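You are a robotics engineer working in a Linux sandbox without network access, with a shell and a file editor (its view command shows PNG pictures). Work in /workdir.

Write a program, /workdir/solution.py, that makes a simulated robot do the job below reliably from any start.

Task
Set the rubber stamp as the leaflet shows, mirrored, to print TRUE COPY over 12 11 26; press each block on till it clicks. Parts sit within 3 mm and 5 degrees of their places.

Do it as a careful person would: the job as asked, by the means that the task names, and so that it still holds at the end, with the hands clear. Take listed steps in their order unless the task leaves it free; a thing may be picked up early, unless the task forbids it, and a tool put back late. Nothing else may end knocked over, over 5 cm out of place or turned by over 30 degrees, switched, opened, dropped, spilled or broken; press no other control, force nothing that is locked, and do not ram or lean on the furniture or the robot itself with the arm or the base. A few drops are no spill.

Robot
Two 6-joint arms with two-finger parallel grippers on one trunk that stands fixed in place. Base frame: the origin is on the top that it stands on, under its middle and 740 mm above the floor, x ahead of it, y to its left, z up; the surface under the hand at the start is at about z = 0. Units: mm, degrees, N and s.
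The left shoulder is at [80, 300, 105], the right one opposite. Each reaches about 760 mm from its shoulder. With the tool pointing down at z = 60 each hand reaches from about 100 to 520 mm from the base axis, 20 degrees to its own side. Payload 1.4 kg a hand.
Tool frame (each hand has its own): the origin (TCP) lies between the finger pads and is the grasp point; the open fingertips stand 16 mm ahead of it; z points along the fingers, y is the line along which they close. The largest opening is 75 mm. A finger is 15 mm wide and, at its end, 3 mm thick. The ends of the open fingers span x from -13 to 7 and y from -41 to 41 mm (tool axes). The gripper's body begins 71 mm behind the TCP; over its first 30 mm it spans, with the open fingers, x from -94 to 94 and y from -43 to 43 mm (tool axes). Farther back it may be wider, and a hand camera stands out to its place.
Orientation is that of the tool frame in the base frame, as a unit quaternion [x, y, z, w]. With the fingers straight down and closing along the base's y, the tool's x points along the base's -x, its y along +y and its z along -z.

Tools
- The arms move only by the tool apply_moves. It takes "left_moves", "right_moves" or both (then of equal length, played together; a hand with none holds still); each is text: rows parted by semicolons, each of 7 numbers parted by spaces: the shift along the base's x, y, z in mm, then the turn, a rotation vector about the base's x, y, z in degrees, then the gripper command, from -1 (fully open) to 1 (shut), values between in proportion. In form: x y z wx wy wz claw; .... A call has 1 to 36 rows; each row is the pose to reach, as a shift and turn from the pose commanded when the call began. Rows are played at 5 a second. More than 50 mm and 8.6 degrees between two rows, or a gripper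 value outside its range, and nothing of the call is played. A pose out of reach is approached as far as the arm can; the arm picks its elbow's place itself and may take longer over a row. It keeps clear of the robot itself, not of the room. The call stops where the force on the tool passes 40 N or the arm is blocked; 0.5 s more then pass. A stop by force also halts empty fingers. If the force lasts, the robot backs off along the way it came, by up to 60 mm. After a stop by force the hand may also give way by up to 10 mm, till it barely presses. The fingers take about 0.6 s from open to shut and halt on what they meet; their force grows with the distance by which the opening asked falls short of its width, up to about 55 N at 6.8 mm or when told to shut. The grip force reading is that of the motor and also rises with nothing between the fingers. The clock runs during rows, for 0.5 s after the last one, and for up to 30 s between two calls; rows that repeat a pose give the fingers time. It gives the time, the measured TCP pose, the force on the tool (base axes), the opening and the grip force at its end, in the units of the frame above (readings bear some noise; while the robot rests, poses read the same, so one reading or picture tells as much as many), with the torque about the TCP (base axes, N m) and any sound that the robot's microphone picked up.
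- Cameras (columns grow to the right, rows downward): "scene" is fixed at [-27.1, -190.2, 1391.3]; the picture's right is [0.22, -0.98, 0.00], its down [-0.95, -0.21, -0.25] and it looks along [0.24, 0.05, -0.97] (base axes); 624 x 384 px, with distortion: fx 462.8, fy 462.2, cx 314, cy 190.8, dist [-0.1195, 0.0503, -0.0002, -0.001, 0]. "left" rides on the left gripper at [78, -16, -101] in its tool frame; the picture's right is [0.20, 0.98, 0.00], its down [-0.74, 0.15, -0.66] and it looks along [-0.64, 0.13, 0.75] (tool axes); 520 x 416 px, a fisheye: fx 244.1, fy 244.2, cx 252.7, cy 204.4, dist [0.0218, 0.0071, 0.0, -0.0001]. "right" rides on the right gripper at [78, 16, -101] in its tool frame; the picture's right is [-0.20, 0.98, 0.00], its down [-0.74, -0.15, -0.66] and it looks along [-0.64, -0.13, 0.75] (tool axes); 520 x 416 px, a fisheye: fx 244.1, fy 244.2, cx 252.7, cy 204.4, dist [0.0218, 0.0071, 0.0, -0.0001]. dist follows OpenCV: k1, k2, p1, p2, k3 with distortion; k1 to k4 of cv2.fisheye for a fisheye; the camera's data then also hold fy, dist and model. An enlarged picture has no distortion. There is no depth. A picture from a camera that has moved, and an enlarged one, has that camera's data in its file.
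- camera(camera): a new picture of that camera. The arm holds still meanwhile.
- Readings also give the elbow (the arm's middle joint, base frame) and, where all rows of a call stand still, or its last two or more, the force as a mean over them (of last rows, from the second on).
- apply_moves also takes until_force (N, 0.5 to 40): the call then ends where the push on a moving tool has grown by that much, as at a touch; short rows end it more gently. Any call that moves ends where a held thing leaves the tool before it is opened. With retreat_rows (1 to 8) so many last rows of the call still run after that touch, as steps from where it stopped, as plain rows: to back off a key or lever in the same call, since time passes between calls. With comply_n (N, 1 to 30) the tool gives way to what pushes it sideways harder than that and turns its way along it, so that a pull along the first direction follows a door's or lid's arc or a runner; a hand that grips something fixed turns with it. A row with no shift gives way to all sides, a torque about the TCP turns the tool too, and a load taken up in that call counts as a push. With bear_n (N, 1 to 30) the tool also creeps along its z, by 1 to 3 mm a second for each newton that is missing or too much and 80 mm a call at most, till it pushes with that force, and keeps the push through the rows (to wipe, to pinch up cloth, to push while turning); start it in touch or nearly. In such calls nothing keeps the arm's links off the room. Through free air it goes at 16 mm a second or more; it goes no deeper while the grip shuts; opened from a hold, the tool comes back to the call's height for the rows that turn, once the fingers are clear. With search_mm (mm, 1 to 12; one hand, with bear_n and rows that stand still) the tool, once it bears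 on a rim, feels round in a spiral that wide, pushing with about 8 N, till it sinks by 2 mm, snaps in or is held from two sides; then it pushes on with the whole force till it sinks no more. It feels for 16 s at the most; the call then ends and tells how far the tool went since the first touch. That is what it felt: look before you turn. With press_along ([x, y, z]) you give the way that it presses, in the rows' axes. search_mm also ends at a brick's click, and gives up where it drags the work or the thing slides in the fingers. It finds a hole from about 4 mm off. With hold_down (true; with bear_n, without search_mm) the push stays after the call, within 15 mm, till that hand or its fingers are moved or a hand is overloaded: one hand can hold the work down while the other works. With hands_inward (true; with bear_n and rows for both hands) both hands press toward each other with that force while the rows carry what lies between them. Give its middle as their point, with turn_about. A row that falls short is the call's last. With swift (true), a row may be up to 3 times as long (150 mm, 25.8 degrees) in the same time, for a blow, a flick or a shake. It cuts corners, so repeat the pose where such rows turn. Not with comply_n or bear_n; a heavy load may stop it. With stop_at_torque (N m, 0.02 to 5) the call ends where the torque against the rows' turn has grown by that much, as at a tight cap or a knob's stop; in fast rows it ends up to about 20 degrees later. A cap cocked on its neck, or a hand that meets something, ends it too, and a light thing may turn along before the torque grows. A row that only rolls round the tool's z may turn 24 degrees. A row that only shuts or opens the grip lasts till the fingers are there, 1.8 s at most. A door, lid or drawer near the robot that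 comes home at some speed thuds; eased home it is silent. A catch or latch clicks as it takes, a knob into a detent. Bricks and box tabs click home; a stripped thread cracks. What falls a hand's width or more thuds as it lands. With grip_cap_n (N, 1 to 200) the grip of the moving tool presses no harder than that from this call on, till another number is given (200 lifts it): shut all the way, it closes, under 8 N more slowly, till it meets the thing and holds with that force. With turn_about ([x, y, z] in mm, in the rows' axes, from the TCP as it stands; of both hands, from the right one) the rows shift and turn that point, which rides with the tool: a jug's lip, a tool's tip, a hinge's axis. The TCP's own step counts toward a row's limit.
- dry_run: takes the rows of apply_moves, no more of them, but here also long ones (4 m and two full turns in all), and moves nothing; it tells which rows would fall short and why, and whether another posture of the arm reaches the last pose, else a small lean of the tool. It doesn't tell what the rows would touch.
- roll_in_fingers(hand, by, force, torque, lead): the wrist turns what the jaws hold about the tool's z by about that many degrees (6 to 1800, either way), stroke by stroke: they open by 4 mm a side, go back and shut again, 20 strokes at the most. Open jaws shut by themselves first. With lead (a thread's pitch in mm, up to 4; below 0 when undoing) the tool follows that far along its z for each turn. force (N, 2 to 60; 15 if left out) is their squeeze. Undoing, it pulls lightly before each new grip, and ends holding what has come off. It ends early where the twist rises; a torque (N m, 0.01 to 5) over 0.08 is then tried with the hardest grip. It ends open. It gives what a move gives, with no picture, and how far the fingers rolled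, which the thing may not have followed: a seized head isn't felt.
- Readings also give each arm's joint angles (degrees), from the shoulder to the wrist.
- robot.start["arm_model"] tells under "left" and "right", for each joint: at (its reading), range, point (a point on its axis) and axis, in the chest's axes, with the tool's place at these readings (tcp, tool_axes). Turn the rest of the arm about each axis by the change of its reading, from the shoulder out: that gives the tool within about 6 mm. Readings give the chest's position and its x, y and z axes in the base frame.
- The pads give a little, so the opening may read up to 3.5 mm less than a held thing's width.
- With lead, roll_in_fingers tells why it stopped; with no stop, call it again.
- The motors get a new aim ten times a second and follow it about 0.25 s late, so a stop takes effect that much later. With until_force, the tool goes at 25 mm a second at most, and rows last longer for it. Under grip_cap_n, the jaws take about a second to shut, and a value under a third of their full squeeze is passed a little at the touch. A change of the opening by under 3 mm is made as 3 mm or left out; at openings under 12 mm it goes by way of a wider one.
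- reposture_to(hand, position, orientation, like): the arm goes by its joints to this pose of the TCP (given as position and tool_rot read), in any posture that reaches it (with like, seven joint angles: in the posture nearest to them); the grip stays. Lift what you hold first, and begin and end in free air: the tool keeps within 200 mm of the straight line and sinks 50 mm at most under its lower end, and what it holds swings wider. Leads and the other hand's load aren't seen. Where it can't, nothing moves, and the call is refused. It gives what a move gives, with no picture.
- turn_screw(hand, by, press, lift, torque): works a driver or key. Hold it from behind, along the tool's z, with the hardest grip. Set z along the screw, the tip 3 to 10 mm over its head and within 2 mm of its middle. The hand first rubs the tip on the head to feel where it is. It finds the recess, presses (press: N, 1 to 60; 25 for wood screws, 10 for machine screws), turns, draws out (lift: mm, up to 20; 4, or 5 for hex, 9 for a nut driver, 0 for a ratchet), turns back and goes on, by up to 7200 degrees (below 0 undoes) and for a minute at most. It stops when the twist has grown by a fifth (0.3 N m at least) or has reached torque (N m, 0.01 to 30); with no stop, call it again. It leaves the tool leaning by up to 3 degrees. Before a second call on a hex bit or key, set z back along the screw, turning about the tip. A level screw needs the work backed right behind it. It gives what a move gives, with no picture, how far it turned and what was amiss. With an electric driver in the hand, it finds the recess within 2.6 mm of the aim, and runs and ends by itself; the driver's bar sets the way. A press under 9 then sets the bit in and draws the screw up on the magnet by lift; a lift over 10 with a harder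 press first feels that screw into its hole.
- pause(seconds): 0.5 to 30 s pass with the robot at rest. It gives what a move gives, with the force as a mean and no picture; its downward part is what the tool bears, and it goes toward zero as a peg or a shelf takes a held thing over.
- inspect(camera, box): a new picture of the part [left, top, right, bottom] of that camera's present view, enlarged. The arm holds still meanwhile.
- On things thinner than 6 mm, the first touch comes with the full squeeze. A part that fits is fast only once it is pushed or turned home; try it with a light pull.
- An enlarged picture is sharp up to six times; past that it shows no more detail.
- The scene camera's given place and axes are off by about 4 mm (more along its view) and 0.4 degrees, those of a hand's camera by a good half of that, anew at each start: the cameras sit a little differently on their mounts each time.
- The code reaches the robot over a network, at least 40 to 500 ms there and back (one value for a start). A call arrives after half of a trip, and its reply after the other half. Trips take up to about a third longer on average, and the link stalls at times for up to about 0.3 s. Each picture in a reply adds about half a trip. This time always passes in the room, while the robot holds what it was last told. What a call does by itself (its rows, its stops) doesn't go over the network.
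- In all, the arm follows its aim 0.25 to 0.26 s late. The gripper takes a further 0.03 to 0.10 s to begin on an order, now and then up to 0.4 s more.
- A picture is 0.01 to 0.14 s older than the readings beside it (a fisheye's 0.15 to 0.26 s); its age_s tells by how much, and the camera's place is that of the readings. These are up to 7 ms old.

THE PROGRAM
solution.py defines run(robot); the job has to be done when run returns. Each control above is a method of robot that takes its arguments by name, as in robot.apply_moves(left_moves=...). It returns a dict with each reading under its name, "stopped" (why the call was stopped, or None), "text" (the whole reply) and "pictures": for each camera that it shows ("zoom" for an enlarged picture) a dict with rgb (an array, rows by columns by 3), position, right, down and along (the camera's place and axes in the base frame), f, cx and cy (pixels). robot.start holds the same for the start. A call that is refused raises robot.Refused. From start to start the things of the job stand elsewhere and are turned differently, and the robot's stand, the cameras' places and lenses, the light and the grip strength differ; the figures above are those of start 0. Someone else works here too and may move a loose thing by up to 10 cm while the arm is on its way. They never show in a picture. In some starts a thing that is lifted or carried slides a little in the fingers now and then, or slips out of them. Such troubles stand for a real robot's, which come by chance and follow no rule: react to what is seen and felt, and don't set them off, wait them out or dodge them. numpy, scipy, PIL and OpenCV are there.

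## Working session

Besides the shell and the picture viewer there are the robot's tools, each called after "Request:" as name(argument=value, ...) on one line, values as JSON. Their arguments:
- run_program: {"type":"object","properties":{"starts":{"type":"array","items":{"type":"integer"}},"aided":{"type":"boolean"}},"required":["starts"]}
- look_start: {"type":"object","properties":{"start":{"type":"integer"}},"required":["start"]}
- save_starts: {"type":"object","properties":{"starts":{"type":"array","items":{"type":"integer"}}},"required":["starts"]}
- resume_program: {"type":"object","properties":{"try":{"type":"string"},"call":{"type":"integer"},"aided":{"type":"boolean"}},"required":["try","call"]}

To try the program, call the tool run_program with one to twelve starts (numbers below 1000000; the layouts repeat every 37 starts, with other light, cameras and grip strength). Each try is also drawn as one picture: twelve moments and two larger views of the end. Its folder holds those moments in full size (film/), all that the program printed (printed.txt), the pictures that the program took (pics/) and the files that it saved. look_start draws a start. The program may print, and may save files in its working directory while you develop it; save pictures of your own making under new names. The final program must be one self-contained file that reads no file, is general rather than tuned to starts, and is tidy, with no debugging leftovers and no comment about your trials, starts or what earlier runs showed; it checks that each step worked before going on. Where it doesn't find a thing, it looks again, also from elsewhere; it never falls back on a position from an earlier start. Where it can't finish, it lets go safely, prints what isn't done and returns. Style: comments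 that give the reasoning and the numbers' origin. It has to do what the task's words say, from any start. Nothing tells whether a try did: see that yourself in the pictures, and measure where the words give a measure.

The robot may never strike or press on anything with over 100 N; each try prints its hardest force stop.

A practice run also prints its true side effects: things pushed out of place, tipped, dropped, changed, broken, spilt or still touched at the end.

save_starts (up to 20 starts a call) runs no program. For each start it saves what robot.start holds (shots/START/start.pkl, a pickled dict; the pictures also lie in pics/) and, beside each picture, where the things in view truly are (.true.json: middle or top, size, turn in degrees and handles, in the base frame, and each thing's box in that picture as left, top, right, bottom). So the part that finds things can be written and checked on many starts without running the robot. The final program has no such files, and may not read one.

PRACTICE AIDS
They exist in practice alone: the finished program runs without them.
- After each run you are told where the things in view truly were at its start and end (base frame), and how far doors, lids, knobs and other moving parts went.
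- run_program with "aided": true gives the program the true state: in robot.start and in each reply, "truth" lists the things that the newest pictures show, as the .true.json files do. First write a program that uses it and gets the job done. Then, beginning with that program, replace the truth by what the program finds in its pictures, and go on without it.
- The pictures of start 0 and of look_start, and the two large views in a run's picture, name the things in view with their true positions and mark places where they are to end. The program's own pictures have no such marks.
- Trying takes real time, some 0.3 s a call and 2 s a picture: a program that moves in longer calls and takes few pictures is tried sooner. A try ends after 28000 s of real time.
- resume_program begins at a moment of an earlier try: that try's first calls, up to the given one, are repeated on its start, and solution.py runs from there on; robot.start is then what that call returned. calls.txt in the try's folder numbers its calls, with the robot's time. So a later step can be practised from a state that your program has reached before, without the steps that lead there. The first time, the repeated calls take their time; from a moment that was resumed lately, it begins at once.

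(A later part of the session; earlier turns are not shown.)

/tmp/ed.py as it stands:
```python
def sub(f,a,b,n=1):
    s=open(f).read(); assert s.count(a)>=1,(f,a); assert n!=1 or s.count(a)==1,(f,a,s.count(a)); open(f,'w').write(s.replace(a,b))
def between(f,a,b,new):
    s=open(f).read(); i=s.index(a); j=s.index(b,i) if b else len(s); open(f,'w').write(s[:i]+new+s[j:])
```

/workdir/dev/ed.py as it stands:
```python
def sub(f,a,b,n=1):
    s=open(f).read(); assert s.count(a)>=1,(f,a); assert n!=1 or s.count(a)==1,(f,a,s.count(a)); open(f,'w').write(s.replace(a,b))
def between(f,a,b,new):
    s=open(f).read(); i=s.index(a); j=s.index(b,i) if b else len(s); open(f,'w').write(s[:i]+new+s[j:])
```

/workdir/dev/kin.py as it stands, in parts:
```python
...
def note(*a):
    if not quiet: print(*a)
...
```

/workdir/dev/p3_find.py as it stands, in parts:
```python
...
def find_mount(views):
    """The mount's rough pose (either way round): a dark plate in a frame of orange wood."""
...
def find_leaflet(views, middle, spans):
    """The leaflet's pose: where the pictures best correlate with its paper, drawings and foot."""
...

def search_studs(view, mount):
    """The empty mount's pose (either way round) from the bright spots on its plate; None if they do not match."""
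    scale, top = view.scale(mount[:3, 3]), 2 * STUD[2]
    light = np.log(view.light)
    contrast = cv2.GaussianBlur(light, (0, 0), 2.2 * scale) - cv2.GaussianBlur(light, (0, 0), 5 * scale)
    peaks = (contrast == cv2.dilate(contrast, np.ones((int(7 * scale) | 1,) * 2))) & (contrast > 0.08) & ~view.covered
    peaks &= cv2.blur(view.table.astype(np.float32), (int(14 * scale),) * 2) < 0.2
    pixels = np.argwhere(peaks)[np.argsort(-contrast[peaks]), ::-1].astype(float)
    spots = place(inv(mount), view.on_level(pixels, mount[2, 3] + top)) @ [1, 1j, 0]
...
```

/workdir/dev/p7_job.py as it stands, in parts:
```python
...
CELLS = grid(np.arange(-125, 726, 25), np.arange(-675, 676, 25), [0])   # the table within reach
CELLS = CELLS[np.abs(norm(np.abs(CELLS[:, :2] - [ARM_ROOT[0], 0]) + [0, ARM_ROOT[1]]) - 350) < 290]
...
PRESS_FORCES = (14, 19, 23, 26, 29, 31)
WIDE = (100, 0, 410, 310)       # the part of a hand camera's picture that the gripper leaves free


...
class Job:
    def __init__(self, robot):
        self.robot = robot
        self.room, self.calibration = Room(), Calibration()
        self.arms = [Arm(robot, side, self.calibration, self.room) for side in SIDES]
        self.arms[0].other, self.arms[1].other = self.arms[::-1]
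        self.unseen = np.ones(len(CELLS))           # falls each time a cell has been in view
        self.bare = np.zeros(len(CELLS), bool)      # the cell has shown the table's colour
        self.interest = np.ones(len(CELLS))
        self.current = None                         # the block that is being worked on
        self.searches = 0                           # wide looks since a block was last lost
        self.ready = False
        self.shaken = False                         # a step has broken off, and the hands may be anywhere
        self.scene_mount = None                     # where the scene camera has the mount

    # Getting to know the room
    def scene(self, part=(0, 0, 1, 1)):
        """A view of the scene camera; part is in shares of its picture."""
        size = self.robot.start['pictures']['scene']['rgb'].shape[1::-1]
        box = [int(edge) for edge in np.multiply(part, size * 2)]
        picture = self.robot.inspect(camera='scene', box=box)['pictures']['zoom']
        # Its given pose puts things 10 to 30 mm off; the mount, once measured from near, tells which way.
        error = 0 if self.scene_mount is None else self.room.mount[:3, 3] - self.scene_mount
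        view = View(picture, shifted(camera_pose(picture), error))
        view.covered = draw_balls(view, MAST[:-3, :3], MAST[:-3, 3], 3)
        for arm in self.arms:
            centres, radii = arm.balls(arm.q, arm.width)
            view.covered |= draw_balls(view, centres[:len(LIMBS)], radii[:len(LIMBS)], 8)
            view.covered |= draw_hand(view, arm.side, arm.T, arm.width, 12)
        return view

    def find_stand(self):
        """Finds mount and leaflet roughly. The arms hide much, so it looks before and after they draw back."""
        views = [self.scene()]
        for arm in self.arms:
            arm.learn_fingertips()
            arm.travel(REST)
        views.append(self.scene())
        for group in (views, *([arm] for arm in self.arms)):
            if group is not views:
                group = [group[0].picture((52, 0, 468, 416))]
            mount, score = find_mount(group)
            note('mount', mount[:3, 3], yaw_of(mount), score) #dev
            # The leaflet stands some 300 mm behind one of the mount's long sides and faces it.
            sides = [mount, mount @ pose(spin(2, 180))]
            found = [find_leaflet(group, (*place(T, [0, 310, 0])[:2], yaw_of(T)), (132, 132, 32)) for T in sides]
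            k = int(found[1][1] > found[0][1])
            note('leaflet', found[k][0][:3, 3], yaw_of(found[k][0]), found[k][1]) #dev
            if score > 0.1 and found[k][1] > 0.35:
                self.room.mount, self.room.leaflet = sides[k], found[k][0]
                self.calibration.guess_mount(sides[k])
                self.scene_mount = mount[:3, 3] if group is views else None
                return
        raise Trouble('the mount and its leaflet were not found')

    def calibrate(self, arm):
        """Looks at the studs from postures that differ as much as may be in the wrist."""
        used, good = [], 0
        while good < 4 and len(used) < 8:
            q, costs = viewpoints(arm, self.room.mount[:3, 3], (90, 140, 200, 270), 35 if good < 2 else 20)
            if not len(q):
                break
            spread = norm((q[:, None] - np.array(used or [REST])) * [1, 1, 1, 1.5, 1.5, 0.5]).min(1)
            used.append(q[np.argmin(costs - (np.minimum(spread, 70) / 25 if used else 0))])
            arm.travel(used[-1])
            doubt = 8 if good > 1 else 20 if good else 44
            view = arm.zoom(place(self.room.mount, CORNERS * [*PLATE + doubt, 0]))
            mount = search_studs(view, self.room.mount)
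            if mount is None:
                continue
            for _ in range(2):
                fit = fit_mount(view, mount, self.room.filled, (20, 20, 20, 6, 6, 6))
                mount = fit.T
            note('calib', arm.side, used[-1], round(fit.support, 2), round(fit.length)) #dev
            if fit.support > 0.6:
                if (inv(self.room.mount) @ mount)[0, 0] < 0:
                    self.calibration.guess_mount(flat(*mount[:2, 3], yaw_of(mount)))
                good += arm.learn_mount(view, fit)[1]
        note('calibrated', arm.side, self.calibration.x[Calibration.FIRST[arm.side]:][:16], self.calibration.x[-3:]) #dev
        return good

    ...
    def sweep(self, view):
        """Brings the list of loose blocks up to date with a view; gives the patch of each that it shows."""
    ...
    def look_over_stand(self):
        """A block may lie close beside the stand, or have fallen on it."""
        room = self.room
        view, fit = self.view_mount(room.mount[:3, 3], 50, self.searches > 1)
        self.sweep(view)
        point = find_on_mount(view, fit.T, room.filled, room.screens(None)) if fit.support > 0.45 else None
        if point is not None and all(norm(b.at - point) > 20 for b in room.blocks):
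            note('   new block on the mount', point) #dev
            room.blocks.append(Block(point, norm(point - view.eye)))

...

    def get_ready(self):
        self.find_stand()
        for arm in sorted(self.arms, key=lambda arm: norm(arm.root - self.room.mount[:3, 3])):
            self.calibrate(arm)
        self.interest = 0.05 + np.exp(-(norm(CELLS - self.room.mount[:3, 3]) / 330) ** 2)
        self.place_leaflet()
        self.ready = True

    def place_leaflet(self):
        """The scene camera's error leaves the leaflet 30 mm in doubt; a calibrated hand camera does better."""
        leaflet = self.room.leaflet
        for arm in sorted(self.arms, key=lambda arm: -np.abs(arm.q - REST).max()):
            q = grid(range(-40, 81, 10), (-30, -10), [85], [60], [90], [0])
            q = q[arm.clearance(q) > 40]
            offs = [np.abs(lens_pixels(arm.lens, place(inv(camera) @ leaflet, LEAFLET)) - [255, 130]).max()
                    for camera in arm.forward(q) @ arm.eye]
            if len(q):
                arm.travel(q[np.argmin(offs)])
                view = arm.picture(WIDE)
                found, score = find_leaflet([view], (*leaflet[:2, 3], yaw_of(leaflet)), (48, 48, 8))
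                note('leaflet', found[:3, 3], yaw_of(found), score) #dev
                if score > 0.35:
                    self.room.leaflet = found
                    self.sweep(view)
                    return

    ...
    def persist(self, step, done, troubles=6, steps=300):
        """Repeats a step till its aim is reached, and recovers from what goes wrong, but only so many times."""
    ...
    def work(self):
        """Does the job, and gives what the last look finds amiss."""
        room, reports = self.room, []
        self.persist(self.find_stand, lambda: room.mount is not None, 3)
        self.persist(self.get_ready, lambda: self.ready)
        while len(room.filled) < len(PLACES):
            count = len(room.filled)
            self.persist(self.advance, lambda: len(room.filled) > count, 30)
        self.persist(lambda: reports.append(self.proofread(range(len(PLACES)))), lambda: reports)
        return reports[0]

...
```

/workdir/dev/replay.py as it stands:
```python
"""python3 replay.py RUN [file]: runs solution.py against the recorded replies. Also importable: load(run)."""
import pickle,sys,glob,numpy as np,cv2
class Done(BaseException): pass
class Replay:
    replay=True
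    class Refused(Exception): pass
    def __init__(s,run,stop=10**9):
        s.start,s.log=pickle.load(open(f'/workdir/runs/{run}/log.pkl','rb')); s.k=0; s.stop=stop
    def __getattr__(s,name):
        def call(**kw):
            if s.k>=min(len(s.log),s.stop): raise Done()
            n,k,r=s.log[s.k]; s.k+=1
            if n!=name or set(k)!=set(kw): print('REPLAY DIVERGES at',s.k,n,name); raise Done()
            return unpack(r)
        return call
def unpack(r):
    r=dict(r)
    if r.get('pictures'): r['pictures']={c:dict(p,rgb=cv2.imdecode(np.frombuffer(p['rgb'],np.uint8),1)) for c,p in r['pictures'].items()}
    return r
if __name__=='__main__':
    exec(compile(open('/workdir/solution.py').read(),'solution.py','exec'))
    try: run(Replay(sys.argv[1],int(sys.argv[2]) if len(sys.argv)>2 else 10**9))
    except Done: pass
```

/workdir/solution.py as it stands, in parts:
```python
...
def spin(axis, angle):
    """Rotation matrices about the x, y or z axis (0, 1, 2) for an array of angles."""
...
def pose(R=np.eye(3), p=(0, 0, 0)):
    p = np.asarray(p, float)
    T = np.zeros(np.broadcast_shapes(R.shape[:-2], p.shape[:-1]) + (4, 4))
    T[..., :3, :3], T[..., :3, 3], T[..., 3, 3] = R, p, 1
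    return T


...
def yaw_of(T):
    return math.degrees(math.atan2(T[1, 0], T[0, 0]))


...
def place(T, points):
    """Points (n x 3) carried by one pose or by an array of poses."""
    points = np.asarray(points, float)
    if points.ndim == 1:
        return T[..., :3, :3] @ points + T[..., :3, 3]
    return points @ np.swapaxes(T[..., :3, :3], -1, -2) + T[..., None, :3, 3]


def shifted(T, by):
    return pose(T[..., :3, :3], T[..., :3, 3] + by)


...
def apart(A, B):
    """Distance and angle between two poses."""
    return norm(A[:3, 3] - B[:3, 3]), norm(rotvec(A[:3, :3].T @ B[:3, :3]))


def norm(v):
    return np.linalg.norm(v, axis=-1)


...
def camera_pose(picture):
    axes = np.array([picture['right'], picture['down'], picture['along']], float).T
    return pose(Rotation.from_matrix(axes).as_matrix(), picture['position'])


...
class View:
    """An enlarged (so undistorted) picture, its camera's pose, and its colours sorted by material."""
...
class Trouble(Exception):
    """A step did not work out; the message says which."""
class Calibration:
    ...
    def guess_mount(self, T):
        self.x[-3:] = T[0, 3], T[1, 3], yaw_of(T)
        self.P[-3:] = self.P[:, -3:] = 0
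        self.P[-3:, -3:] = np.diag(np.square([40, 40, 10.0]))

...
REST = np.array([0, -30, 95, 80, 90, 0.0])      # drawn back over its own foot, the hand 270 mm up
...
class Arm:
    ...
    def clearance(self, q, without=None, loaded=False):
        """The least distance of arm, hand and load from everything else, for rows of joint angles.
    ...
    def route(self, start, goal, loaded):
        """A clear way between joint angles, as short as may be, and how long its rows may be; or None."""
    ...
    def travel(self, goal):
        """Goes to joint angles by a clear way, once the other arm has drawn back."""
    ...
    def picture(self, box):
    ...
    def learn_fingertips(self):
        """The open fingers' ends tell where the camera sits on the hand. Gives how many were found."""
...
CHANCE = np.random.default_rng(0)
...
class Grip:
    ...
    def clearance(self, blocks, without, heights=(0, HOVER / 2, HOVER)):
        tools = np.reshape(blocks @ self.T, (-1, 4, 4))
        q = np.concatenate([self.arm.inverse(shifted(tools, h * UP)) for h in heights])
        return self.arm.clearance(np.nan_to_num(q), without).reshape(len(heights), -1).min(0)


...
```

```bash
cd /workdir/dev; cat > /tmp/a.py <<'EOF'
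exec(open('ed.py').read())
sub('p3_find.py', '''def search_studs(view, mount):''', '''class Sighting:
    """Mount and leaflet, roughly, as one camera's views show them, and how well both match (0 to 1)."""

    def __init__(self, views):
        mount, score = find_mount(views)
        # The leaflet stands some 300 mm behind one of the mount's long sides and faces it.
        sides = [(T, *find_leaflet(views, (*place(T, [0, 310, 0])[:2], yaw_of(T)), (132, 132, 32)))
                 for T in (mount, mount @ pose(spin(2, 180)))]
        self.mount, self.leaflet, likeness = max(sides, key=lambda side: side[2])
        self.score = score * max(likeness, 0)
        note('sight', self.mount[:2, 3], round(yaw_of(self.mount)), round(score, 2), self.leaflet[:2, 3], round(yaw_of(self.leaflet)), round(likeness, 2)) #dev

    def agrees(self, mount):
        """Within the error of a hand camera that is not yet calibrated."""
        return np.all(np.less(apart(self.mount, mount), (80, 15)))


def search_studs(view, mount):''')
between('p7_job.py', '    def find_stand(self):', '    def calibrate(self, arm):', '''    def sight_stand(self):
        """Lets all three cameras look for mount and leaflet, since the arms may hide them from the fixed one."""
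        views = [self.scene()]
        for arm in self.arms:
            arm.learn_fingertips()
            arm.travel(REST)
        self.room.mount = self.room.leaflet = None
        self.overview = Sighting([*views, self.scene()])
        sightings = [self.overview]
        for arm in self.arms:
            arm.travel(REST + [CHANCE.uniform(32, 48), 0, 0, 0, 0, 0])      # swung inward, still high over everything
            arm.learn_fingertips()
            sightings.append(Sighting([arm.picture(WHOLE)]))

        def merit(sighting):
            """What the cameras agree on counts most, and of these the fixed one is the more exact."""
            return sum(other.score for other in sightings if other.agrees(sighting.mount)), sighting is self.overview
        self.sightings = sorted((sighting for sighting in sightings if sighting.score > 0.03), key=merit)

''')
sub('p7_job.py', '''        """Looks at the studs from postures that differ as much as may be in the wrist."""
        used, good = [], 0
        while good < 4 and len(used) < 8:''', '''        """Looks at the studs from postures that differ much in the wrist. Gives how many looks showed them."""
        used, good = [], 0
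        while good < 4 and len(used) < (8 if good else 4):''')
sub('p7_job.py', "20 if good else 44", "20 if good else 60")
sub('p7_job.py', '''    def get_ready(self):
        self.find_stand()
        for arm in sorted(self.arms, key=lambda arm: norm(arm.root - self.room.mount[:3, 3])):
            self.calibrate(arm)
        self.interest = 0.05 + np.exp(-(norm(CELLS - self.room.mount[:3, 3]) / 330) ** 2)
        self.place_leaflet()
        self.ready = True
''', '''    def get_ready(self):
        """Goes by the best sighting that is left. It holds only if studs and leaflet then show from near."""
        if not self.sightings:
            self.sight_stand()
        if not self.sightings:
            raise Trouble('the mount and its leaflet were not found')
        room, sighting = self.room, self.sightings.pop()
        room.mount, room.leaflet = sighting.mount, sighting.leaflet
        self.calibration.guess_mount(room.mount)
        near, far = sorted(self.arms, key=lambda arm: norm(arm.root - room.mount[:3, 3]))
        if self.calibrate(near) < 2:
            raise Trouble('the studs are not where the mount seemed to be')
        self.calibrate(far)     # if it cannot get near the studs, the blocks on the table calibrate it
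        self.place_leaflet()
        # The fixed camera's given pose puts things 10 to 30 mm off; the mount tells which way.
        self.scene_error = (room.mount - self.overview.mount)[:3, 3] * self.overview.agrees(room.mount)
        self.interest = 0.05 + np.exp(-(norm(CELLS - room.mount[:3, 3]) / 330) ** 2)
        self.ready = True
''')
sub('p7_job.py', '''        # Its given pose puts things 10 to 30 mm off; the mount, once measured from near, tells which way.
        error = 0 if self.scene_mount is None else self.room.mount[:3, 3] - self.scene_mount
        view = View(picture, shifted(camera_pose(picture), error))
''', '''        view = View(picture, shifted(camera_pose(picture), self.scene_error))
''')
sub('p7_job.py', '''        self.scene_mount = None                     # where the scene camera has the mount
''', '''        self.sightings = []                         # of mount and leaflet, not yet followed up; the best is last
        self.overview = None                        # the scene camera's
        self.scene_error = np.zeros(3)
''')
sub('p7_job.py', '''WIDE = (100, 0, 410, 310)       # the part of a hand camera's picture that the gripper leaves free
''', '''WHOLE = (52, 0, 468, 416)       # the largest square of a hand camera's picture
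WIDE = (100, 0, 410, 310)       # the part of it that the gripper leaves free
''')
sub('p7_job.py', '''        """The scene camera's error leaves the leaflet 30 mm in doubt; a calibrated hand camera does better."""''',
 '''        """A sighting leaves the leaflet 30 mm or more in doubt; a calibrated hand camera does better."""''')
sub('p7_job.py', '''                    self.sweep(view)
                    return
''', '''                    self.sweep(view)
                    return
        raise Trouble('the leaflet is not where it seemed to be')
''')
sub('p7_job.py', '''        self.persist(self.find_stand, lambda: room.mount is not None, 3)
        self.persist(self.get_ready, lambda: self.ready)
''', '''        self.persist(self.get_ready, lambda: self.ready, 9)
''')
EOF
python3 - < /tmp/a.py; cat > exp_ready.py <<'EOF'
def _work(self):
    self.sight_stand()
    self.sightings = [s for s in self.sightings if s is not self.overview]     # as if the scene camera saw nothing
    self.persist(self.get_ready, lambda: self.ready)
    print('READY', self.room.mount[:2, 3].round(), round(yaw_of(self.room.mount)), self.room.leaflet[:2, 3].round(), round(yaw_of(self.room.leaflet)))
    return {}
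Job.work = _work
EOF
./build.sh dev exp_ready.py; grep -n 'scene_mount\|find_stand' p*.py kin.py; sed -n '/def place_leaflet/,/Handling/p' p7_job.py
cat > /tmp/b.py <<'EOF'
exec(open('/workdir/solution.py').read())
from replay import Replay
j=Job(Replay('027_start32'))
for a in j.arms:
    print(a.clearance(np.array([REST+[s,0,0,0,0,0] for s in (0,32,48,60)])), a.route(REST,REST+[48,0,0,0,0,0],False) is not None)
EOF
python3 - < /tmp/b.py
```

```text
2403 ../solution.py
    def place_leaflet(self):
        """A sighting leaves the leaflet 30 mm or more in doubt; a calibrated hand camera does better."""
        leaflet = self.room.leaflet
        for arm in sorted(self.arms, key=lambda arm: -np.abs(arm.q - REST).max()):
            q = grid(range(-40, 81, 10), (-30, -10), [85], [60], [90], [0])
            q = q[arm.clearance(q) > 40]
            offs = [np.abs(lens_pixels(arm.lens, place(inv(camera) @ leaflet, LEAFLET)) - [255, 130]).max()
                    for camera in arm.forward(q) @ arm.eye]
            if len(q):
                arm.travel(q[np.argmin(offs)])
                view = arm.picture(WIDE)
                found, score = find_leaflet([view], (*leaflet[:2, 3], yaw_of(leaflet)), (48, 48, 8))
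                note('leaflet', found[:3, 3], yaw_of(found), score) #dev
                if score > 0.35:
                    self.room.leaflet = found
                    self.sweep(view)
                    return
        raise Trouble('the leaflet is not where it seemed to be')

    # Handling one block
[75.85 75.85 75.85 75.85] True
[75.85 75.85 75.85 75.85] True
```

Request:
run_program(starts=[32,79,92,103,101,75,83,100,98,104])

```text
start 32: the program ran to its end; ended at 98 s after 38 calls; force stops 0; side effects: none; picture: runs/028_start32/film.png
truly, at the start (base frame, mm): letter t block middle [116.0, 30.0, 7.0], turned -103.0 degrees; letter r block middle [225.0, -201.0, 7.0], turned 165.0 degrees; letter u block middle [375.0, 194.0, 7.0], turned 122.0 degrees; letter e block middle [288.0, 184.0, 7.0], turned 119.0 degrees; letter c block middle [366.0, 4.0, 7.0], turned -110.0 degrees; letter o block middle [257.0, 222.0, 7.0], turned -115.0 degrees; letter p block middle [259.0, -141.0, 7.0], turned -63.0 degrees; letter y block middle [242.0, 275.0, 7.0], turned -101.0 degrees; figure one block middle [393.0, -289.0, 7.0], turned 19.0 degrees; figure two block middle [268.0, -198.0, 7.0], turned -156.0 degrees; figure one block middle [121.0, -99.0, 7.0], turned 87.0 degrees; figure one block middle [149.0, -193.0, 7.0], turned -10.0 degrees; figure two block middle [329.0, 119.0, 7.0], turned 25.0 degrees; figure six block middle [180.0, 269.0, 7.0], turned 178.0 degrees; leaflet middle [570.0, 75.0, 133.0], turned -93.0 degrees; stamp mount middle [265.0, 3.0, 51.0], turned -86.0 degrees
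truly, at the end (base frame, mm): letter r block middle [225.0, -201.0, 7.0], turned 165.0 degrees; letter u block middle [375.0, 194.0, 7.0], turned 122.0 degrees; letter e block middle [288.0, 184.0, 7.0], turned 119.0 degrees; letter c block middle [366.0, 4.0, 7.0], turned -110.0 degrees; letter o block middle [257.0, 222.0, 7.0], turned -115.0 degrees; letter p block middle [259.0, -141.0, 7.0], turned -63.0 degrees; letter y block middle [242.0, 275.0, 7.0], turned -101.0 degrees; figure one block middle [393.0, -289.0, 7.0], turned 19.0 degrees; figure two block middle [268.0, -198.0, 7.0], turned -156.0 degrees; figure two block middle [329.0, 119.0, 7.0], turned 25.0 degrees; figure six block middle [180.0, 269.0, 7.0], turned 178.0 degrees; stamp mount middle [265.0, 3.0, 51.0], turned -86.0 degrees; leaflet middle [570.0, 75.0, 133.0], turned -93.0 degrees
READY [266.   2.] -87 [570.  69.] -92
The stamp is set: all 14 blocks have clicked home and read right.
calls 38 real s 142 cpu 5

start 79: the program ran to its end; ended at 68 s after 32 calls; force stops 0; side effects: none; picture: runs/028_start79/film.png
truly, at the start (base frame, mm): letter t block middle [378.0, -201.0, 7.0], turned -124.0 degrees; letter r block middle [433.0, 35.0, 7.0], turned 170.0 degrees; letter u block middle [242.0, 91.0, 7.0], turned -96.0 degrees; letter e block middle [555.0, 27.0, 7.0], turned -44.0 degrees; letter c block middle [410.0, -136.0, 7.0], turned 86.0 degrees; letter o block middle [557.0, -217.0, 7.0], turned -112.0 degrees; letter p block middle [450.0, 98.0, 7.0], turned 133.0 degrees; letter y block middle [373.0, 61.0, 7.0], turned 172.0 degrees; figure one block middle [628.0, -218.0, 7.0], turned 18.0 degrees; figure two block middle [284.0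, -42.0, 7.0], turned 87.0 degrees; figure one block middle [571.0, 82.0, 7.0], turned -179.0 degrees; figure one block middle [497.0, 62.0, 7.0], turned 120.0 degrees; figure two block middle [311.0, -159.0, 7.0], turned -74.0 degrees; figure six block middle [369.0, -86.0, 7.0], turned -55.0 degrees; stamp mount middle [515.0, -71.0, 51.0], turned -10.0 degrees; leaflet middle [643.0, 223.0, 133.0], turned -3.0 degrees
truly, at the end (base frame, mm): letter t block middle [378.0, -201.0, 7.0], turned -124.0 degrees; letter r block middle [433.0, 35.0, 7.0], turned 170.0 degrees; letter u block middle [242.0, 91.0, 7.0], turned -96.0 degrees; letter e block middle [555.0, 27.0, 7.0], turned -44.0 degrees; letter c block middle [410.0, -136.0, 7.0], turned 86.0 degrees; letter o block middle [557.0, -217.0, 7.0], turned -112.0 degrees; letter p block middle [450.0, 98.0, 7.0], turned 133.0 degrees; letter y block middle [373.0, 61.0, 7.0], turned 172.0 degrees; figure one block middle [628.0, -218.0, 7.0], turned 18.0 degrees; figure two block middle [284.0, -42.0, 7.0], turned 87.0 degrees; figure one block middle [571.0, 82.0, 7.0], turned -179.0 degrees; figure one block middle [497.0, 62.0, 7.0], turned 120.0 degrees; figure two block middle [311.0, -159.0, 7.0], turned -74.0 degrees; figure six block middle [369.0, -86.0, 7.0], turned -55.0 degrees; stamp mount middle [515.0, -71.0, 51.0], turned -10.0 degrees; leaflet middle [643.0, 223.0, 133.0], turned -3.0 degrees
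READY [516. -71.] -10 [665. 225.] -4
The stamp is set: all 14 blocks have clicked home and read right.
calls 32 real s 98 cpu 4

start 92: the program ran to its end; ended at 83 s after 34 calls; force stops 0; side effects: none; picture: runs/028_start92/film.png
truly, at the start (base frame, mm): letter t block middle [225.0, 163.0, 7.0], turned -94.0 degrees; letter r block middle [541.0, 142.0, 7.0], turned -109.0 degrees; letter u block middle [644.0, 314.0, 7.0], turned -112.0 degrees; letter e block middle [345.0, 19.0, 7.0], turned -6.0 degrees; letter c block middle [105.0, 56.0, 7.0], turned -103.0 degrees; letter o block middle [313.0, 415.0, 7.0], turned 105.0 degrees; letter p block middle [492.0, 119.0, 7.0], turned -136.0 degrees; letter y block middle [574.0, 383.0, 7.0], turned -60.0 degrees; figure one block middle [127.0, 121.0, 7.0], turned 152.0 degrees; figure two block middle [571.0, 462.0, 7.0], turned 16.0 degrees; figure one block middle [434.0, 11.0, 7.0], turned 167.0 degrees; figure one block middle [247.0, -56.0, 7.0], turned -146.0 degrees; figure two block middle [326.0, 246.0, 7.0], turned -5.0 degrees; figure six block middle [455.0, 87.0, 7.0], turned 67.0 degrees; stamp mount middle [422.0, 184.0, 51.0], turned -144.0 degrees; leaflet middle [678.0, -11.0, 133.0], turned -140.0 degrees
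truly, at the end (base frame, mm): letter t block middle [225.0, 163.0, 7.0], turned -94.0 degrees; letter r block middle [541.0, 142.0, 7.0], turned -109.0 degrees; letter u block middle [644.0, 314.0, 7.0], turned -112.0 degrees; letter e block middle [345.0, 19.0, 7.0], turned -6.0 degrees; letter c block middle [105.0, 56.0, 7.0], turned -103.0 degrees; letter o block middle [313.0, 415.0, 7.0], turned 105.0 degrees; letter p block middle [492.0, 119.0, 7.0], turned -136.0 degrees; letter y block middle [574.0, 383.0, 7.0], turned -60.0 degrees; figure one block middle [127.0, 121.0, 7.0], turned 152.0 degrees; figure two block middle [571.0, 462.0, 7.0], turned 16.0 degrees; figure one block middle [434.0, 11.0, 7.0], turned 167.0 degrees; figure one block middle [247.0, -56.0, 7.0], turned -146.0 degrees; figure two block middle [326.0, 246.0, 7.0], turned -5.0 degrees; figure six block middle [455.0, 87.0, 7.0], turned 67.0 degrees; stamp mount middle [422.0, 184.0, 51.0], turned -144.0 degrees
READY [424. 184.] -144 [671. -27.] -141
The stamp is set: all 14 blocks have clicked home and read right.
calls 34 real s 115 cpu 5

start 103: the program ran to its end; ended at 107 s after 39 calls; force stops 0; side effects: none; picture: runs/028_start103/film.png
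truly, at the start (base frame, mm): letter t block middle [201.0, 9.0, 7.0], turned 88.0 degrees; letter r block middle [483.0, 452.0, 7.0], turned 123.0 degrees; letter u block middle [306.0, 265.0, 7.0], turned -21.0 degrees; letter e block middle [221.0, 359.0, 7.0], turned -23.0 degrees; letter c block middle [273.0, 321.0, 7.0], turned 179.0 degrees; letter o block middle [473.0, 277.0, 7.0], turned 178.0 degrees; letter p block middle [234.0, -52.0, 7.0], turned 29.0 degrees; letter y block middle [367.0, 59.0, 7.0], turned 159.0 degrees; figure one block middle [232.0, 238.0, 7.0], turned 30.0 degrees; figure two block middle [513.0, 544.0, 7.0], turned -1.0 degrees; figure one block middle [129.0, 207.0, 7.0], turned -19.0 degrees; figure one block middle [229.0, 77.0, 7.0], turned -49.0 degrees; figure two block middle [506.0, 250.0, 7.0], turned -37.0 degrees; figure six block middle [491.0, 178.0, 7.0], turned 123.0 degrees; stamp mount middle [366.0, 190.0, 51.0], turned -134.0 degrees; leaflet middle [518.0, -90.0, 133.0], turned -138.0 degrees
truly, at the end (base frame, mm): letter t block middle [201.0, 9.0, 7.0], turned 88.0 degrees; letter r block middle [483.0, 452.0, 7.0], turned 123.0 degrees; letter u block middle [306.0, 265.0, 7.0], turned -21.0 degrees; letter e block middle [221.0, 359.0, 7.0], turned -23.0 degrees; letter c block middle [273.0, 321.0, 7.0], turned 179.0 degrees; letter o block middle [473.0, 277.0, 7.0], turned 178.0 degrees; letter p block middle [234.0, -52.0, 7.0], turned 29.0 degrees; letter y block middle [367.0, 59.0, 7.0], turned 159.0 degrees; figure one block middle [232.0, 238.0, 7.0], turned 30.0 degrees; figure two block middle [513.0, 544.0, 7.0], turned -1.0 degrees; figure one block middle [129.0, 207.0, 7.0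], turned -19.0 degrees; figure one block middle [229.0, 77.0, 7.0], turned -49.0 degrees; figure two block middle [506.0, 250.0, 7.0], turned -37.0 degrees; figure six block middle [491.0, 178.0, 7.0], turned 123.0 degrees; stamp mount middle [366.0, 190.0, 51.0], turned -134.0 degrees; leaflet middle [518.0, -90.0, 133.0], turned -138.0 degrees
READY [366. 189.] -134 [524. -97.] -137
The stamp is set: all 14 blocks have clicked home and read right.
calls 39 real s 159 cpu 5

start 101: the program ran to its end; ended at 100 s after 40 calls; force stops 0; side effects: none; picture: runs/028_start101/film.png
truly, at the start (base frame, mm): letter t block middle [291.0, 93.0, 7.0], turned 133.0 degrees; letter r block middle [113.0, 66.0, 7.0], turned 65.0 degrees; letter u block middle [220.0, 186.0, 7.0], turned -1.0 degrees; letter e block middle [293.0, -336.0, 7.0], turned -33.0 degrees; letter c block middle [137.0, -156.0, 7.0], turned -97.0 degrees; letter o block middle [219.0, -193.0, 7.0], turned 101.0 degrees; letter p block middle [319.0, -259.0, 7.0], turned 62.0 degrees; letter y block middle [189.0, 263.0, 7.0], turned 35.0 degrees; figure one block middle [290.0, -178.0, 7.0], turned 0.0 degrees; figure two block middle [141.0, 209.0, 7.0], turned 18.0 degrees; figure one block middle [82.0, -153.0, 7.0], turned 53.0 degrees; figure one block middle [179.0, -237.0, 7.0], turned -66.0 degrees; figure two block middle [163.0, 166.0, 7.0], turned -50.0 degrees; figure six block middle [305.0, 219.0, 7.0], turned -175.0 degrees; leaflet middle [499.0, 65.0, 133.0], turned -104.0 degrees; stamp mount middle [261.0, -32.0, 51.0], turned -94.0 degrees
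truly, at the end (base frame, mm): letter t block middle [291.0, 93.0, 7.0], turned 133.0 degrees; letter r block middle [113.0, 66.0, 7.0], turned 65.0 degrees; letter u block middle [220.0, 186.0, 7.0], turned -1.0 degrees; letter e block middle [293.0, -336.0, 7.0], turned -33.0 degrees; letter o block middle [219.0, -193.0, 7.0], turned 101.0 degrees; letter p block middle [319.0, -259.0, 7.0], turned 62.0 degrees; letter y block middle [189.0, 263.0, 7.0], turned 35.0 degrees; figure one block middle [290.0, -178.0, 7.0], turned 0.0 degrees; figure two block middle [141.0, 209.0, 7.0], turned 18.0 degrees; figure two block middle [163.0, 166.0, 7.0], turned -50.0 degrees; figure six block middle [305.0, 219.0, 7.0], turned -175.0 degrees; stamp mount middle [261.0, -32.0, 51.0], turned -94.0 degrees; leaflet middle [499.0, 65.0, 133.0], turned -104.0 degrees
READY [261. -32.] -94 [482.  57.] -118
The stamp is set: all 14 blocks have clicked home and read right.
calls 40 real s 146 cpu 5

start 75: the program ran to its end; ended at 105 s after 39 calls; force stops 0; side effects: none; picture: runs/028_start75/film.png
truly, at the start (base frame, mm): letter t block middle [433.0, -390.0, 7.0], turned 158.0 degrees; letter r block middle [373.0, -221.0, 7.0], turned 40.0 degrees; letter u block middle [140.0, 121.0, 7.0], turned -9.0 degrees; letter e block middle [163.0, -78.0, 7.0], turned 124.0 degrees; letter c block middle [191.0, -446.0, 7.0], turned 54.0 degrees; letter o block middle [225.0, 44.0, 7.0], turned -42.0 degrees; letter p block middle [266.0, -316.0, 7.0], turned 101.0 degrees; letter y block middle [323.0, 92.0, 7.0], turned 45.0 degrees; figure one block middle [440.0, -22.0, 7.0], turned -138.0 degrees; figure two block middle [208.0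, -127.0, 7.0], turned 171.0 degrees; figure one block middle [421.0, -110.0, 7.0], turned -99.0 degrees; figure one block middle [288.0, -412.0, 7.0], turned 56.0 degrees; figure two block middle [313.0, -269.0, 7.0], turned -105.0 degrees; figure six block middle [380.0, -124.0, 7.0], turned -151.0 degrees; leaflet middle [593.0, -257.0, 133.0], turned -90.0 degrees; stamp mount middle [296.0, -129.0, 51.0], turned -95.0 degrees
truly, at the end (base frame, mm): letter t block middle [433.0, -390.0, 7.0], turned 158.0 degrees; letter r block middle [373.0, -221.0, 7.0], turned 40.0 degrees; letter e block middle [163.0, -78.0, 7.0], turned 124.0 degrees; letter c block middle [191.0, -446.0, 7.0], turned 54.0 degrees; letter o block middle [225.0, 44.0, 7.0], turned -42.0 degrees; letter p block middle [266.0, -316.0, 7.0], turned 101.0 degrees; letter y block middle [323.0, 92.0, 7.0], turned 45.0 degrees; figure one block middle [440.0, -22.0, 7.0], turned -138.0 degrees; figure two block middle [208.0, -127.0, 7.0], turned 171.0 degrees; figure one block middle [421.0, -110.0, 7.0], turned -99.0 degrees; figure one block middle [288.0, -412.0, 7.0], turned 56.0 degrees; figure two block middle [313.0, -269.0, 7.0], turned -105.0 degrees; figure six block middle [380.0, -124.0, 7.0], turned -151.0 degrees; stamp mount middle [296.0, -129.0, 51.0], turned -95.0 degrees; leaflet middle [593.0, -257.0, 133.0], turned -90.0 degrees
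READY [ 296. -131.] -95 [ 599. -263.] -91
The stamp is set: all 14 blocks have clicked home and read right.
calls 39 real s 144 cpu 5

start 83: the program ran to its end; ended at 94 s after 38 calls; force stops 0; side effects: none; picture: runs/028_start83/film.png
truly, at the start (base frame, mm): letter t block middle [370.0, -247.0, 7.0], turned 48.0 degrees; letter r block middle [414.0, 81.0, 7.0], turned 88.0 degrees; letter u block middle [325.0, 55.0, 7.0], turned -102.0 degrees; letter e block middle [257.0, 31.0, 7.0], turned 146.0 degrees; letter c block middle [499.0, -200.0, 7.0], turned -119.0 degrees; letter o block middle [149.0, 14.0, 7.0], turned 138.0 degrees; letter p block middle [313.0, -280.0, 7.0], turned 128.0 degrees; letter y block middle [168.0, -224.0, 7.0], turned -12.0 degrees; figure one block middle [489.0, -89.0, 7.0], turned -152.0 degrees; figure two block middle [272.0, 199.0, 7.0], turned 11.0 degrees; figure one block middle [399.0, -292.0, 7.0], turned 73.0 degrees; figure one block middle [335.0, -327.0, 7.0], turned 153.0 degrees; figure two block middle [392.0, -84.0, 7.0], turned 16.0 degrees; figure six block middle [223.0, -245.0, 7.0], turned 52.0 degrees; stamp mount middle [296.0, -143.0, 51.0], turned -77.0 degrees; leaflet middle [613.0, -18.0, 133.0], turned -78.0 degrees
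truly, at the end (base frame, mm): letter t block middle [370.0, -247.0, 7.0], turned 48.0 degrees; letter r block middle [414.0, 81.0, 7.0], turned 88.0 degrees; letter u block middle [325.0, 55.0, 7.0], turned -102.0 degrees; letter e block middle [257.0, 31.0, 7.0], turned 146.0 degrees; letter c block middle [499.0, -200.0, 7.0], turned -119.0 degrees; letter o block middle [149.0, 14.0, 7.0], turned 138.0 degrees; letter p block middle [313.0, -280.0, 7.0], turned 128.0 degrees; letter y block middle [168.0, -224.0, 7.0], turned -12.0 degrees; figure one block middle [489.0, -89.0, 7.0], turned -152.0 degrees; figure two block middle [272.0, 199.0, 7.0], turned 11.0 degrees; figure one block middle [399.0, -292.0, 7.0], turned 73.0 degrees; figure one block middle [335.0, -327.0, 7.0], turned 153.0 degrees; figure two block middle [392.0, -84.0, 7.0], turned 16.0 degrees; figure six block middle [223.0, -245.0, 7.0], turned 52.0 degrees; stamp mount middle [296.0, -143.0, 51.0], turned -77.0 degrees
READY [ 296. -145.] -76 [621. -16.] -79
The stamp is set: all 14 blocks have clicked home and read right.
calls 38 real s 138 cpu 5

start 100: the program ran to its end; ended at 96 s after 37 calls; force stops 0; side effects: none; picture: runs/028_start100/film.png
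truly, at the start (base frame, mm): letter t block middle [84.0, -110.0, 7.0], turned 82.0 degrees; letter r block middle [126.0, 32.0, 7.0], turned 108.0 degrees; letter u block middle [132.0, 103.0, 7.0], turned -25.0 degrees; letter e block middle [329.0, -383.0, 7.0], turned -38.0 degrees; letter c block middle [402.0, -224.0, 7.0], turned -143.0 degrees; letter o block middle [99.0, -33.0, 7.0], turned 123.0 degrees; letter p block middle [315.0, -127.0, 7.0], turned -61.0 degrees; letter y block middle [33.0, 87.0, 7.0], turned 1.0 degrees; figure one block middle [141.0, -301.0, 7.0], turned 138.0 degrees; figure two block middle [334.0, 110.0, 7.0], turned 105.0 degrees; figure one block middle [396.0, -302.0, 7.0], turned 18.0 degrees; figure one block middle [64.0, -173.0, 7.0], turned 171.0 degrees; figure two block middle [328.0, -30.0, 7.0], turned -31.0 degrees; figure six block middle [243.0, 78.0, 7.0], turned 72.0 degrees; stamp mount middle [225.0, -105.0, 51.0], turned -86.0 degrees; leaflet middle [552.0, -44.0, 133.0], turned -91.0 degrees
truly, at the end (base frame, mm): letter t block middle [84.0, -110.0, 7.0], turned 82.0 degrees; letter r block middle [126.0, 32.0, 7.0], turned 108.0 degrees; letter e block middle [329.0, -383.0, 7.0], turned -38.0 degrees; letter c block middle [402.0, -224.0, 7.0], turned -143.0 degrees; letter o block middle [99.0, -33.0, 7.0], turned 123.0 degrees; letter p block middle [315.0, -127.0, 7.0], turned -61.0 degrees; letter y block middle [33.0, 87.0, 7.0], turned 1.0 degrees; figure one block middle [141.0, -301.0, 7.0], turned 138.0 degrees; figure two block middle [334.0, 110.0, 7.0], turned 105.0 degrees; figure one block middle [396.0, -302.0, 7.0], turned 18.0 degrees; figure one block middle [64.0, -173.0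, 7.0], turned 171.0 degrees; figure two block middle [328.0, -30.0, 7.0], turned -31.0 degrees; figure six block middle [243.0, 78.0, 7.0], turned 72.0 degrees; stamp mount middle [225.0, -105.0, 51.0], turned -86.0 degrees; leaflet middle [552.0, -44.0, 133.0], turned -91.0 degrees
READY [ 225. -104.] -87 [554. -37.] -92
The stamp is set: all 14 blocks have clicked home and read right.
calls 37 real s 139 cpu 5

start 98: the program ran to its end; ended at 105 s after 43 calls; force stops 0; side effects: none; picture: runs/028_start98/film.png
truly, at the start (base frame, mm): letter t block middle [63.0, 110.0, 7.0], turned -175.0 degrees; letter r block middle [220.0, -76.0, 7.0], turned 92.0 degrees; letter u block middle [359.0, -76.0, 7.0], turned 122.0 degrees; letter e block middle [323.0, 33.0, 7.0], turned -133.0 degrees; letter c block middle [120.0, 169.0, 7.0], turned -95.0 degrees; letter o block middle [315.0, 282.0, 7.0], turned 153.0 degrees; letter p block middle [213.0, -144.0, 7.0], turned 45.0 degrees; letter y block middle [168.0, 215.0, 7.0], turned -28.0 degrees; figure one block middle [157.0, -10.0, 7.0], turned -69.0 degrees; figure two block middle [311.0, 137.0, 7.0], turned -74.0 degrees; figure one block middle [300.0, 224.0, 7.0], turned 22.0 degrees; figure one block middle [264.0, -77.0, 7.0], turned 84.0 degrees; figure two block middle [252.0, 361.0, 7.0], turned -164.0 degrees; figure six block middle [133.0, 28.0, 7.0], turned -89.0 degrees; leaflet middle [499.0, 202.0, 133.0], turned -77.0 degrees; stamp mount middle [220.0, 65.0, 51.0], turned -81.0 degrees
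truly, at the end (base frame, mm): letter t block middle [63.0, 110.0, 7.0], turned -175.0 degrees; letter r block middle [220.0, -76.0, 7.0], turned 92.0 degrees; letter u block middle [359.0, -76.0, 7.0], turned 122.0 degrees; letter e block middle [323.0, 33.0, 7.0], turned -133.0 degrees; letter c block middle [120.0, 169.0, 7.0], turned -95.0 degrees; letter o block middle [315.0, 282.0, 7.0], turned 153.0 degrees; letter p block middle [213.0, -144.0, 7.0], turned 45.0 degrees; letter y block middle [168.0, 215.0, 7.0], turned -28.0 degrees; figure one block middle [157.0, -10.0, 7.0], turned -69.0 degrees; figure two block middle [311.0, 137.0, 7.0], turned -74.0 degrees; figure one block middle [300.0, 224.0, 7.0], turned 22.0 degrees; figure one block middle [264.0, -77.0, 7.0], turned 84.0 degrees; figure two block middle [252.0, 361.0, 7.0], turned -164.0 degrees; figure six block middle [133.0, 28.0, 7.0], turned -89.0 degrees; stamp mount middle [220.0, 65.0, 51.0], turned -81.0 degrees; leaflet middle [499.0, 202.0, 133.0], turned -77.0 degrees
READY [218.  65.] -81 [508. 206.] -76
The stamp is set: all 14 blocks have clicked home and read right.
calls 43 real s 156 cpu 6

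start 104: the program ran to its end; ended at 99 s after 36 calls; force stops 0; side effects: none; picture: runs/028_start104/film.png
truly, at the start (base frame, mm): letter t block middle [230.0, -37.0, 7.0], turned -57.0 degrees; letter r block middle [396.0, 28.0, 7.0], turned 136.0 degrees; letter u block middle [414.0, 255.0, 7.0], turned -141.0 degrees; letter e block middle [414.0, -46.0, 7.0], turned -53.0 degrees; letter c block middle [439.0, 35.0, 7.0], turned 115.0 degrees; letter o block middle [208.0, 43.0, 7.0], turned 164.0 degrees; letter p block middle [191.0, -169.0, 7.0], turned 64.0 degrees; letter y block middle [231.0, 262.0, 7.0], turned 160.0 degrees; figure one block middle [307.0, -14.0, 7.0], turned 89.0 degrees; figure two block middle [472.0, 245.0, 7.0], turned -65.0 degrees; figure one block middle [227.0, 128.0, 7.0], turned 36.0 degrees; figure one block middle [162.0, 249.0, 7.0], turned 107.0 degrees; figure two block middle [257.0, 328.0, 7.0], turned -56.0 degrees; figure six block middle [190.0, 450.0, 7.0], turned -4.0 degrees; stamp mount middle [305.0, 146.0, 51.0], turned -95.0 degrees; leaflet middle [605.0, 176.0, 133.0], turned -94.0 degrees
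truly, at the end (base frame, mm): letter t block middle [230.0, -37.0, 7.0], turned -57.0 degrees; letter r block middle [396.0, 28.0, 7.0], turned 136.0 degrees; letter u block middle [414.0, 255.0, 7.0], turned -141.0 degrees; letter e block middle [414.0, -46.0, 7.0], turned -53.0 degrees; letter c block middle [439.0, 35.0, 7.0], turned 115.0 degrees; letter o block middle [208.0, 43.0, 7.0], turned 164.0 degrees; letter p block middle [191.0, -169.0, 7.0], turned 64.0 degrees; letter y block middle [231.0, 262.0, 7.0], turned 160.0 degrees; figure one block middle [307.0, -14.0, 7.0], turned 89.0 degrees; figure two block middle [472.0, 245.0, 7.0], turned -65.0 degrees; figure one block middle [227.0, 128.0, 7.0], turned 36.0 degrees; figure one block middle [162.0, 249.0, 7.0], turned 107.0 degrees; figure two block middle [257.0, 328.0, 7.0], turned -56.0 degrees; figure six block middle [190.0, 450.0, 7.0], turned -4.0 degrees; stamp mount middle [305.0, 146.0, 51.0], turned -95.0 degrees; leaflet middle [605.0, 176.0, 133.0], turned -94.0 degrees
READY [306. 146.] -95 [617. 183.] -93
The stamp is set: all 14 blocks have clicked home and read right.
calls 36 real s 140 cpu 5
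```

```bash
cd /workdir/dev; for r in ../runs/028_*; do echo "== $(basename $r) calib $(grep -c '\] calib ' $r/notes.txt)"; grep -h 'sight\|\] leaflet\|TROUBLE' $r/notes.txt | sed 's/  */ /g' | cut -c1-120; done
```

```text
== 028_start100 calib 8
[6] sight [ 228. -108.] -88 0.51 [556.48 -45.18] -92 0.73
[9] sight [222.67 -97.33] -92 0.39 [552.48 -53.49] -96 0.62
[13] sight [ 233.33 -117.33] -85 0.41 [567.64 -54.78] -92 0.57
[36] leaflet [554.31 -37.45 0. ] -91.55555555555556 0.6581084550558155
== 028_start101 calib 8
[6] sight [260. -29.33] -93 0.47 [502.81 65.98] -104 0.74
[9] sight [257.33 -40. ] -95 0.37 [499.64 57.45] -104 0.55
[13] sight [217.33 10.67] -96 0.19 [420.3 70.26] -107 0.37
[36] leaflet [358.97 68.93 0. ] -104.00000000000001 0.2996065037600179
[39] leaflet [481.64 56.93 0. ] -118.22222222222223 0.4222685638186191
== 028_start103 calib 8
[6] sight [365.33 198.67] -133 0.62 [521.49 -80.73] -137 0.7
[9] sight [381.33 190.67] -135 0.15 [533.81 -93.92] -138 0.53
[13] sight [364. 172.] -133 0.39 [ 533.49 -126.07] -135 0.57
[38] leaflet [524.15 -96.73 0. ] -137.33333333333337 0.6148762061045099
== 028_start104 calib 8
[6] sight [306.67 148. ] -96 0.5 [616.3 180.93] -94 0.74
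[9] sight [313.33 168. ] -95 0.41 [632.97 205.45] -92 0.48
[13] sight [317.33 141.33] -97 0.34 [638.13 159.1 ] -100 0.56
[35] leaflet [616.8 183.1 0. ] -92.88888888888889 0.6411013921691658
== 028_start32 calib 8
[6] sight [272. -2.67] -85 0.46 [579.64 81.22] -93 0.51
[9] sight [248. -5.33] -83 0.37 [548.8 87.57] -90 0.55
[13] sight [277.33 -29.33] -81 0.39 [605.13 68.05] -79 0.56
[37] leaflet [570.46 69.38 0. ] -92.44444444444443 0.6668043595675524
== 028_start75 calib 8
[6] sight [ 302.67 -132. ] -96 0.5 [ 604.3 -267.07] -91 0.74
[9] sight [ 302.67 -144. ] -99 0.38 [ 605.13 -284.05] -91 0.66
[13] sight [ 322.67 -152. ] -88 0.41 [ 637.81 -262.51] -88 0.5
[38] leaflet [ 599.14 -262.51 0. ] -91.11111111111111 0.6575780864043577
== 028_start79 calib 5
[6] sight [502.67 -66.67] -11 0.53 [630.71 231.31] -2 0.74
[9] sight [498.67 -80. ] -9 0.3 [642.28 207.23] -5 0.46
[13] sight [501.33 -62.67] -16 0.15 [678.78 215.32] -6 0.39
[31] leaflet [665.45 224.66 0. ] -3.5555555555555585 0.3879959053025926
== 028_start83 calib 8
[6] sight [ 297.33 -146.67] -77 0.52 [619.79 -20.02] -78 0.75
[9] sight [ 286.67 -149.33] -76 0.31 [598.13 -26.34] -78 0.61
[13] sight [ 305.33 -172. ] -80 0.37 [655.96 -62.17] -82 0.44
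[37] leaflet [621.29 -15.5 0. ] -79.11111111111111 0.6625692464273979
== 028_start92 calib 8
[6] sight [414.67 185.33] -144 0.54 [675.55 -10.8 ] -139 0.75
[9] sight [401.33 116. ] 11 0.08 [210.62 553.98] 41 0.3
[13] sight [413.33 180. ] -137 0.34 [691.43 -10.61] -132 0.54
[33] leaflet [671.43 -26.61 0. ] -140.88888888888894 0.5914540689651075
== 028_start98 calib 11
[6] sight [225.33 64. ] -81 0.46 [511.79 204.05] -76 0.66
[9] sight [242.67 92. ] -77 0.45 [601.12 215.98] -94 0.38
[13] sight [222.67 52. ] -80 0.38 [495.96 195.16] -73 0.64
[42] leaflet [507.96 205.83 0. ] -76.0 0.6367951267703228
```

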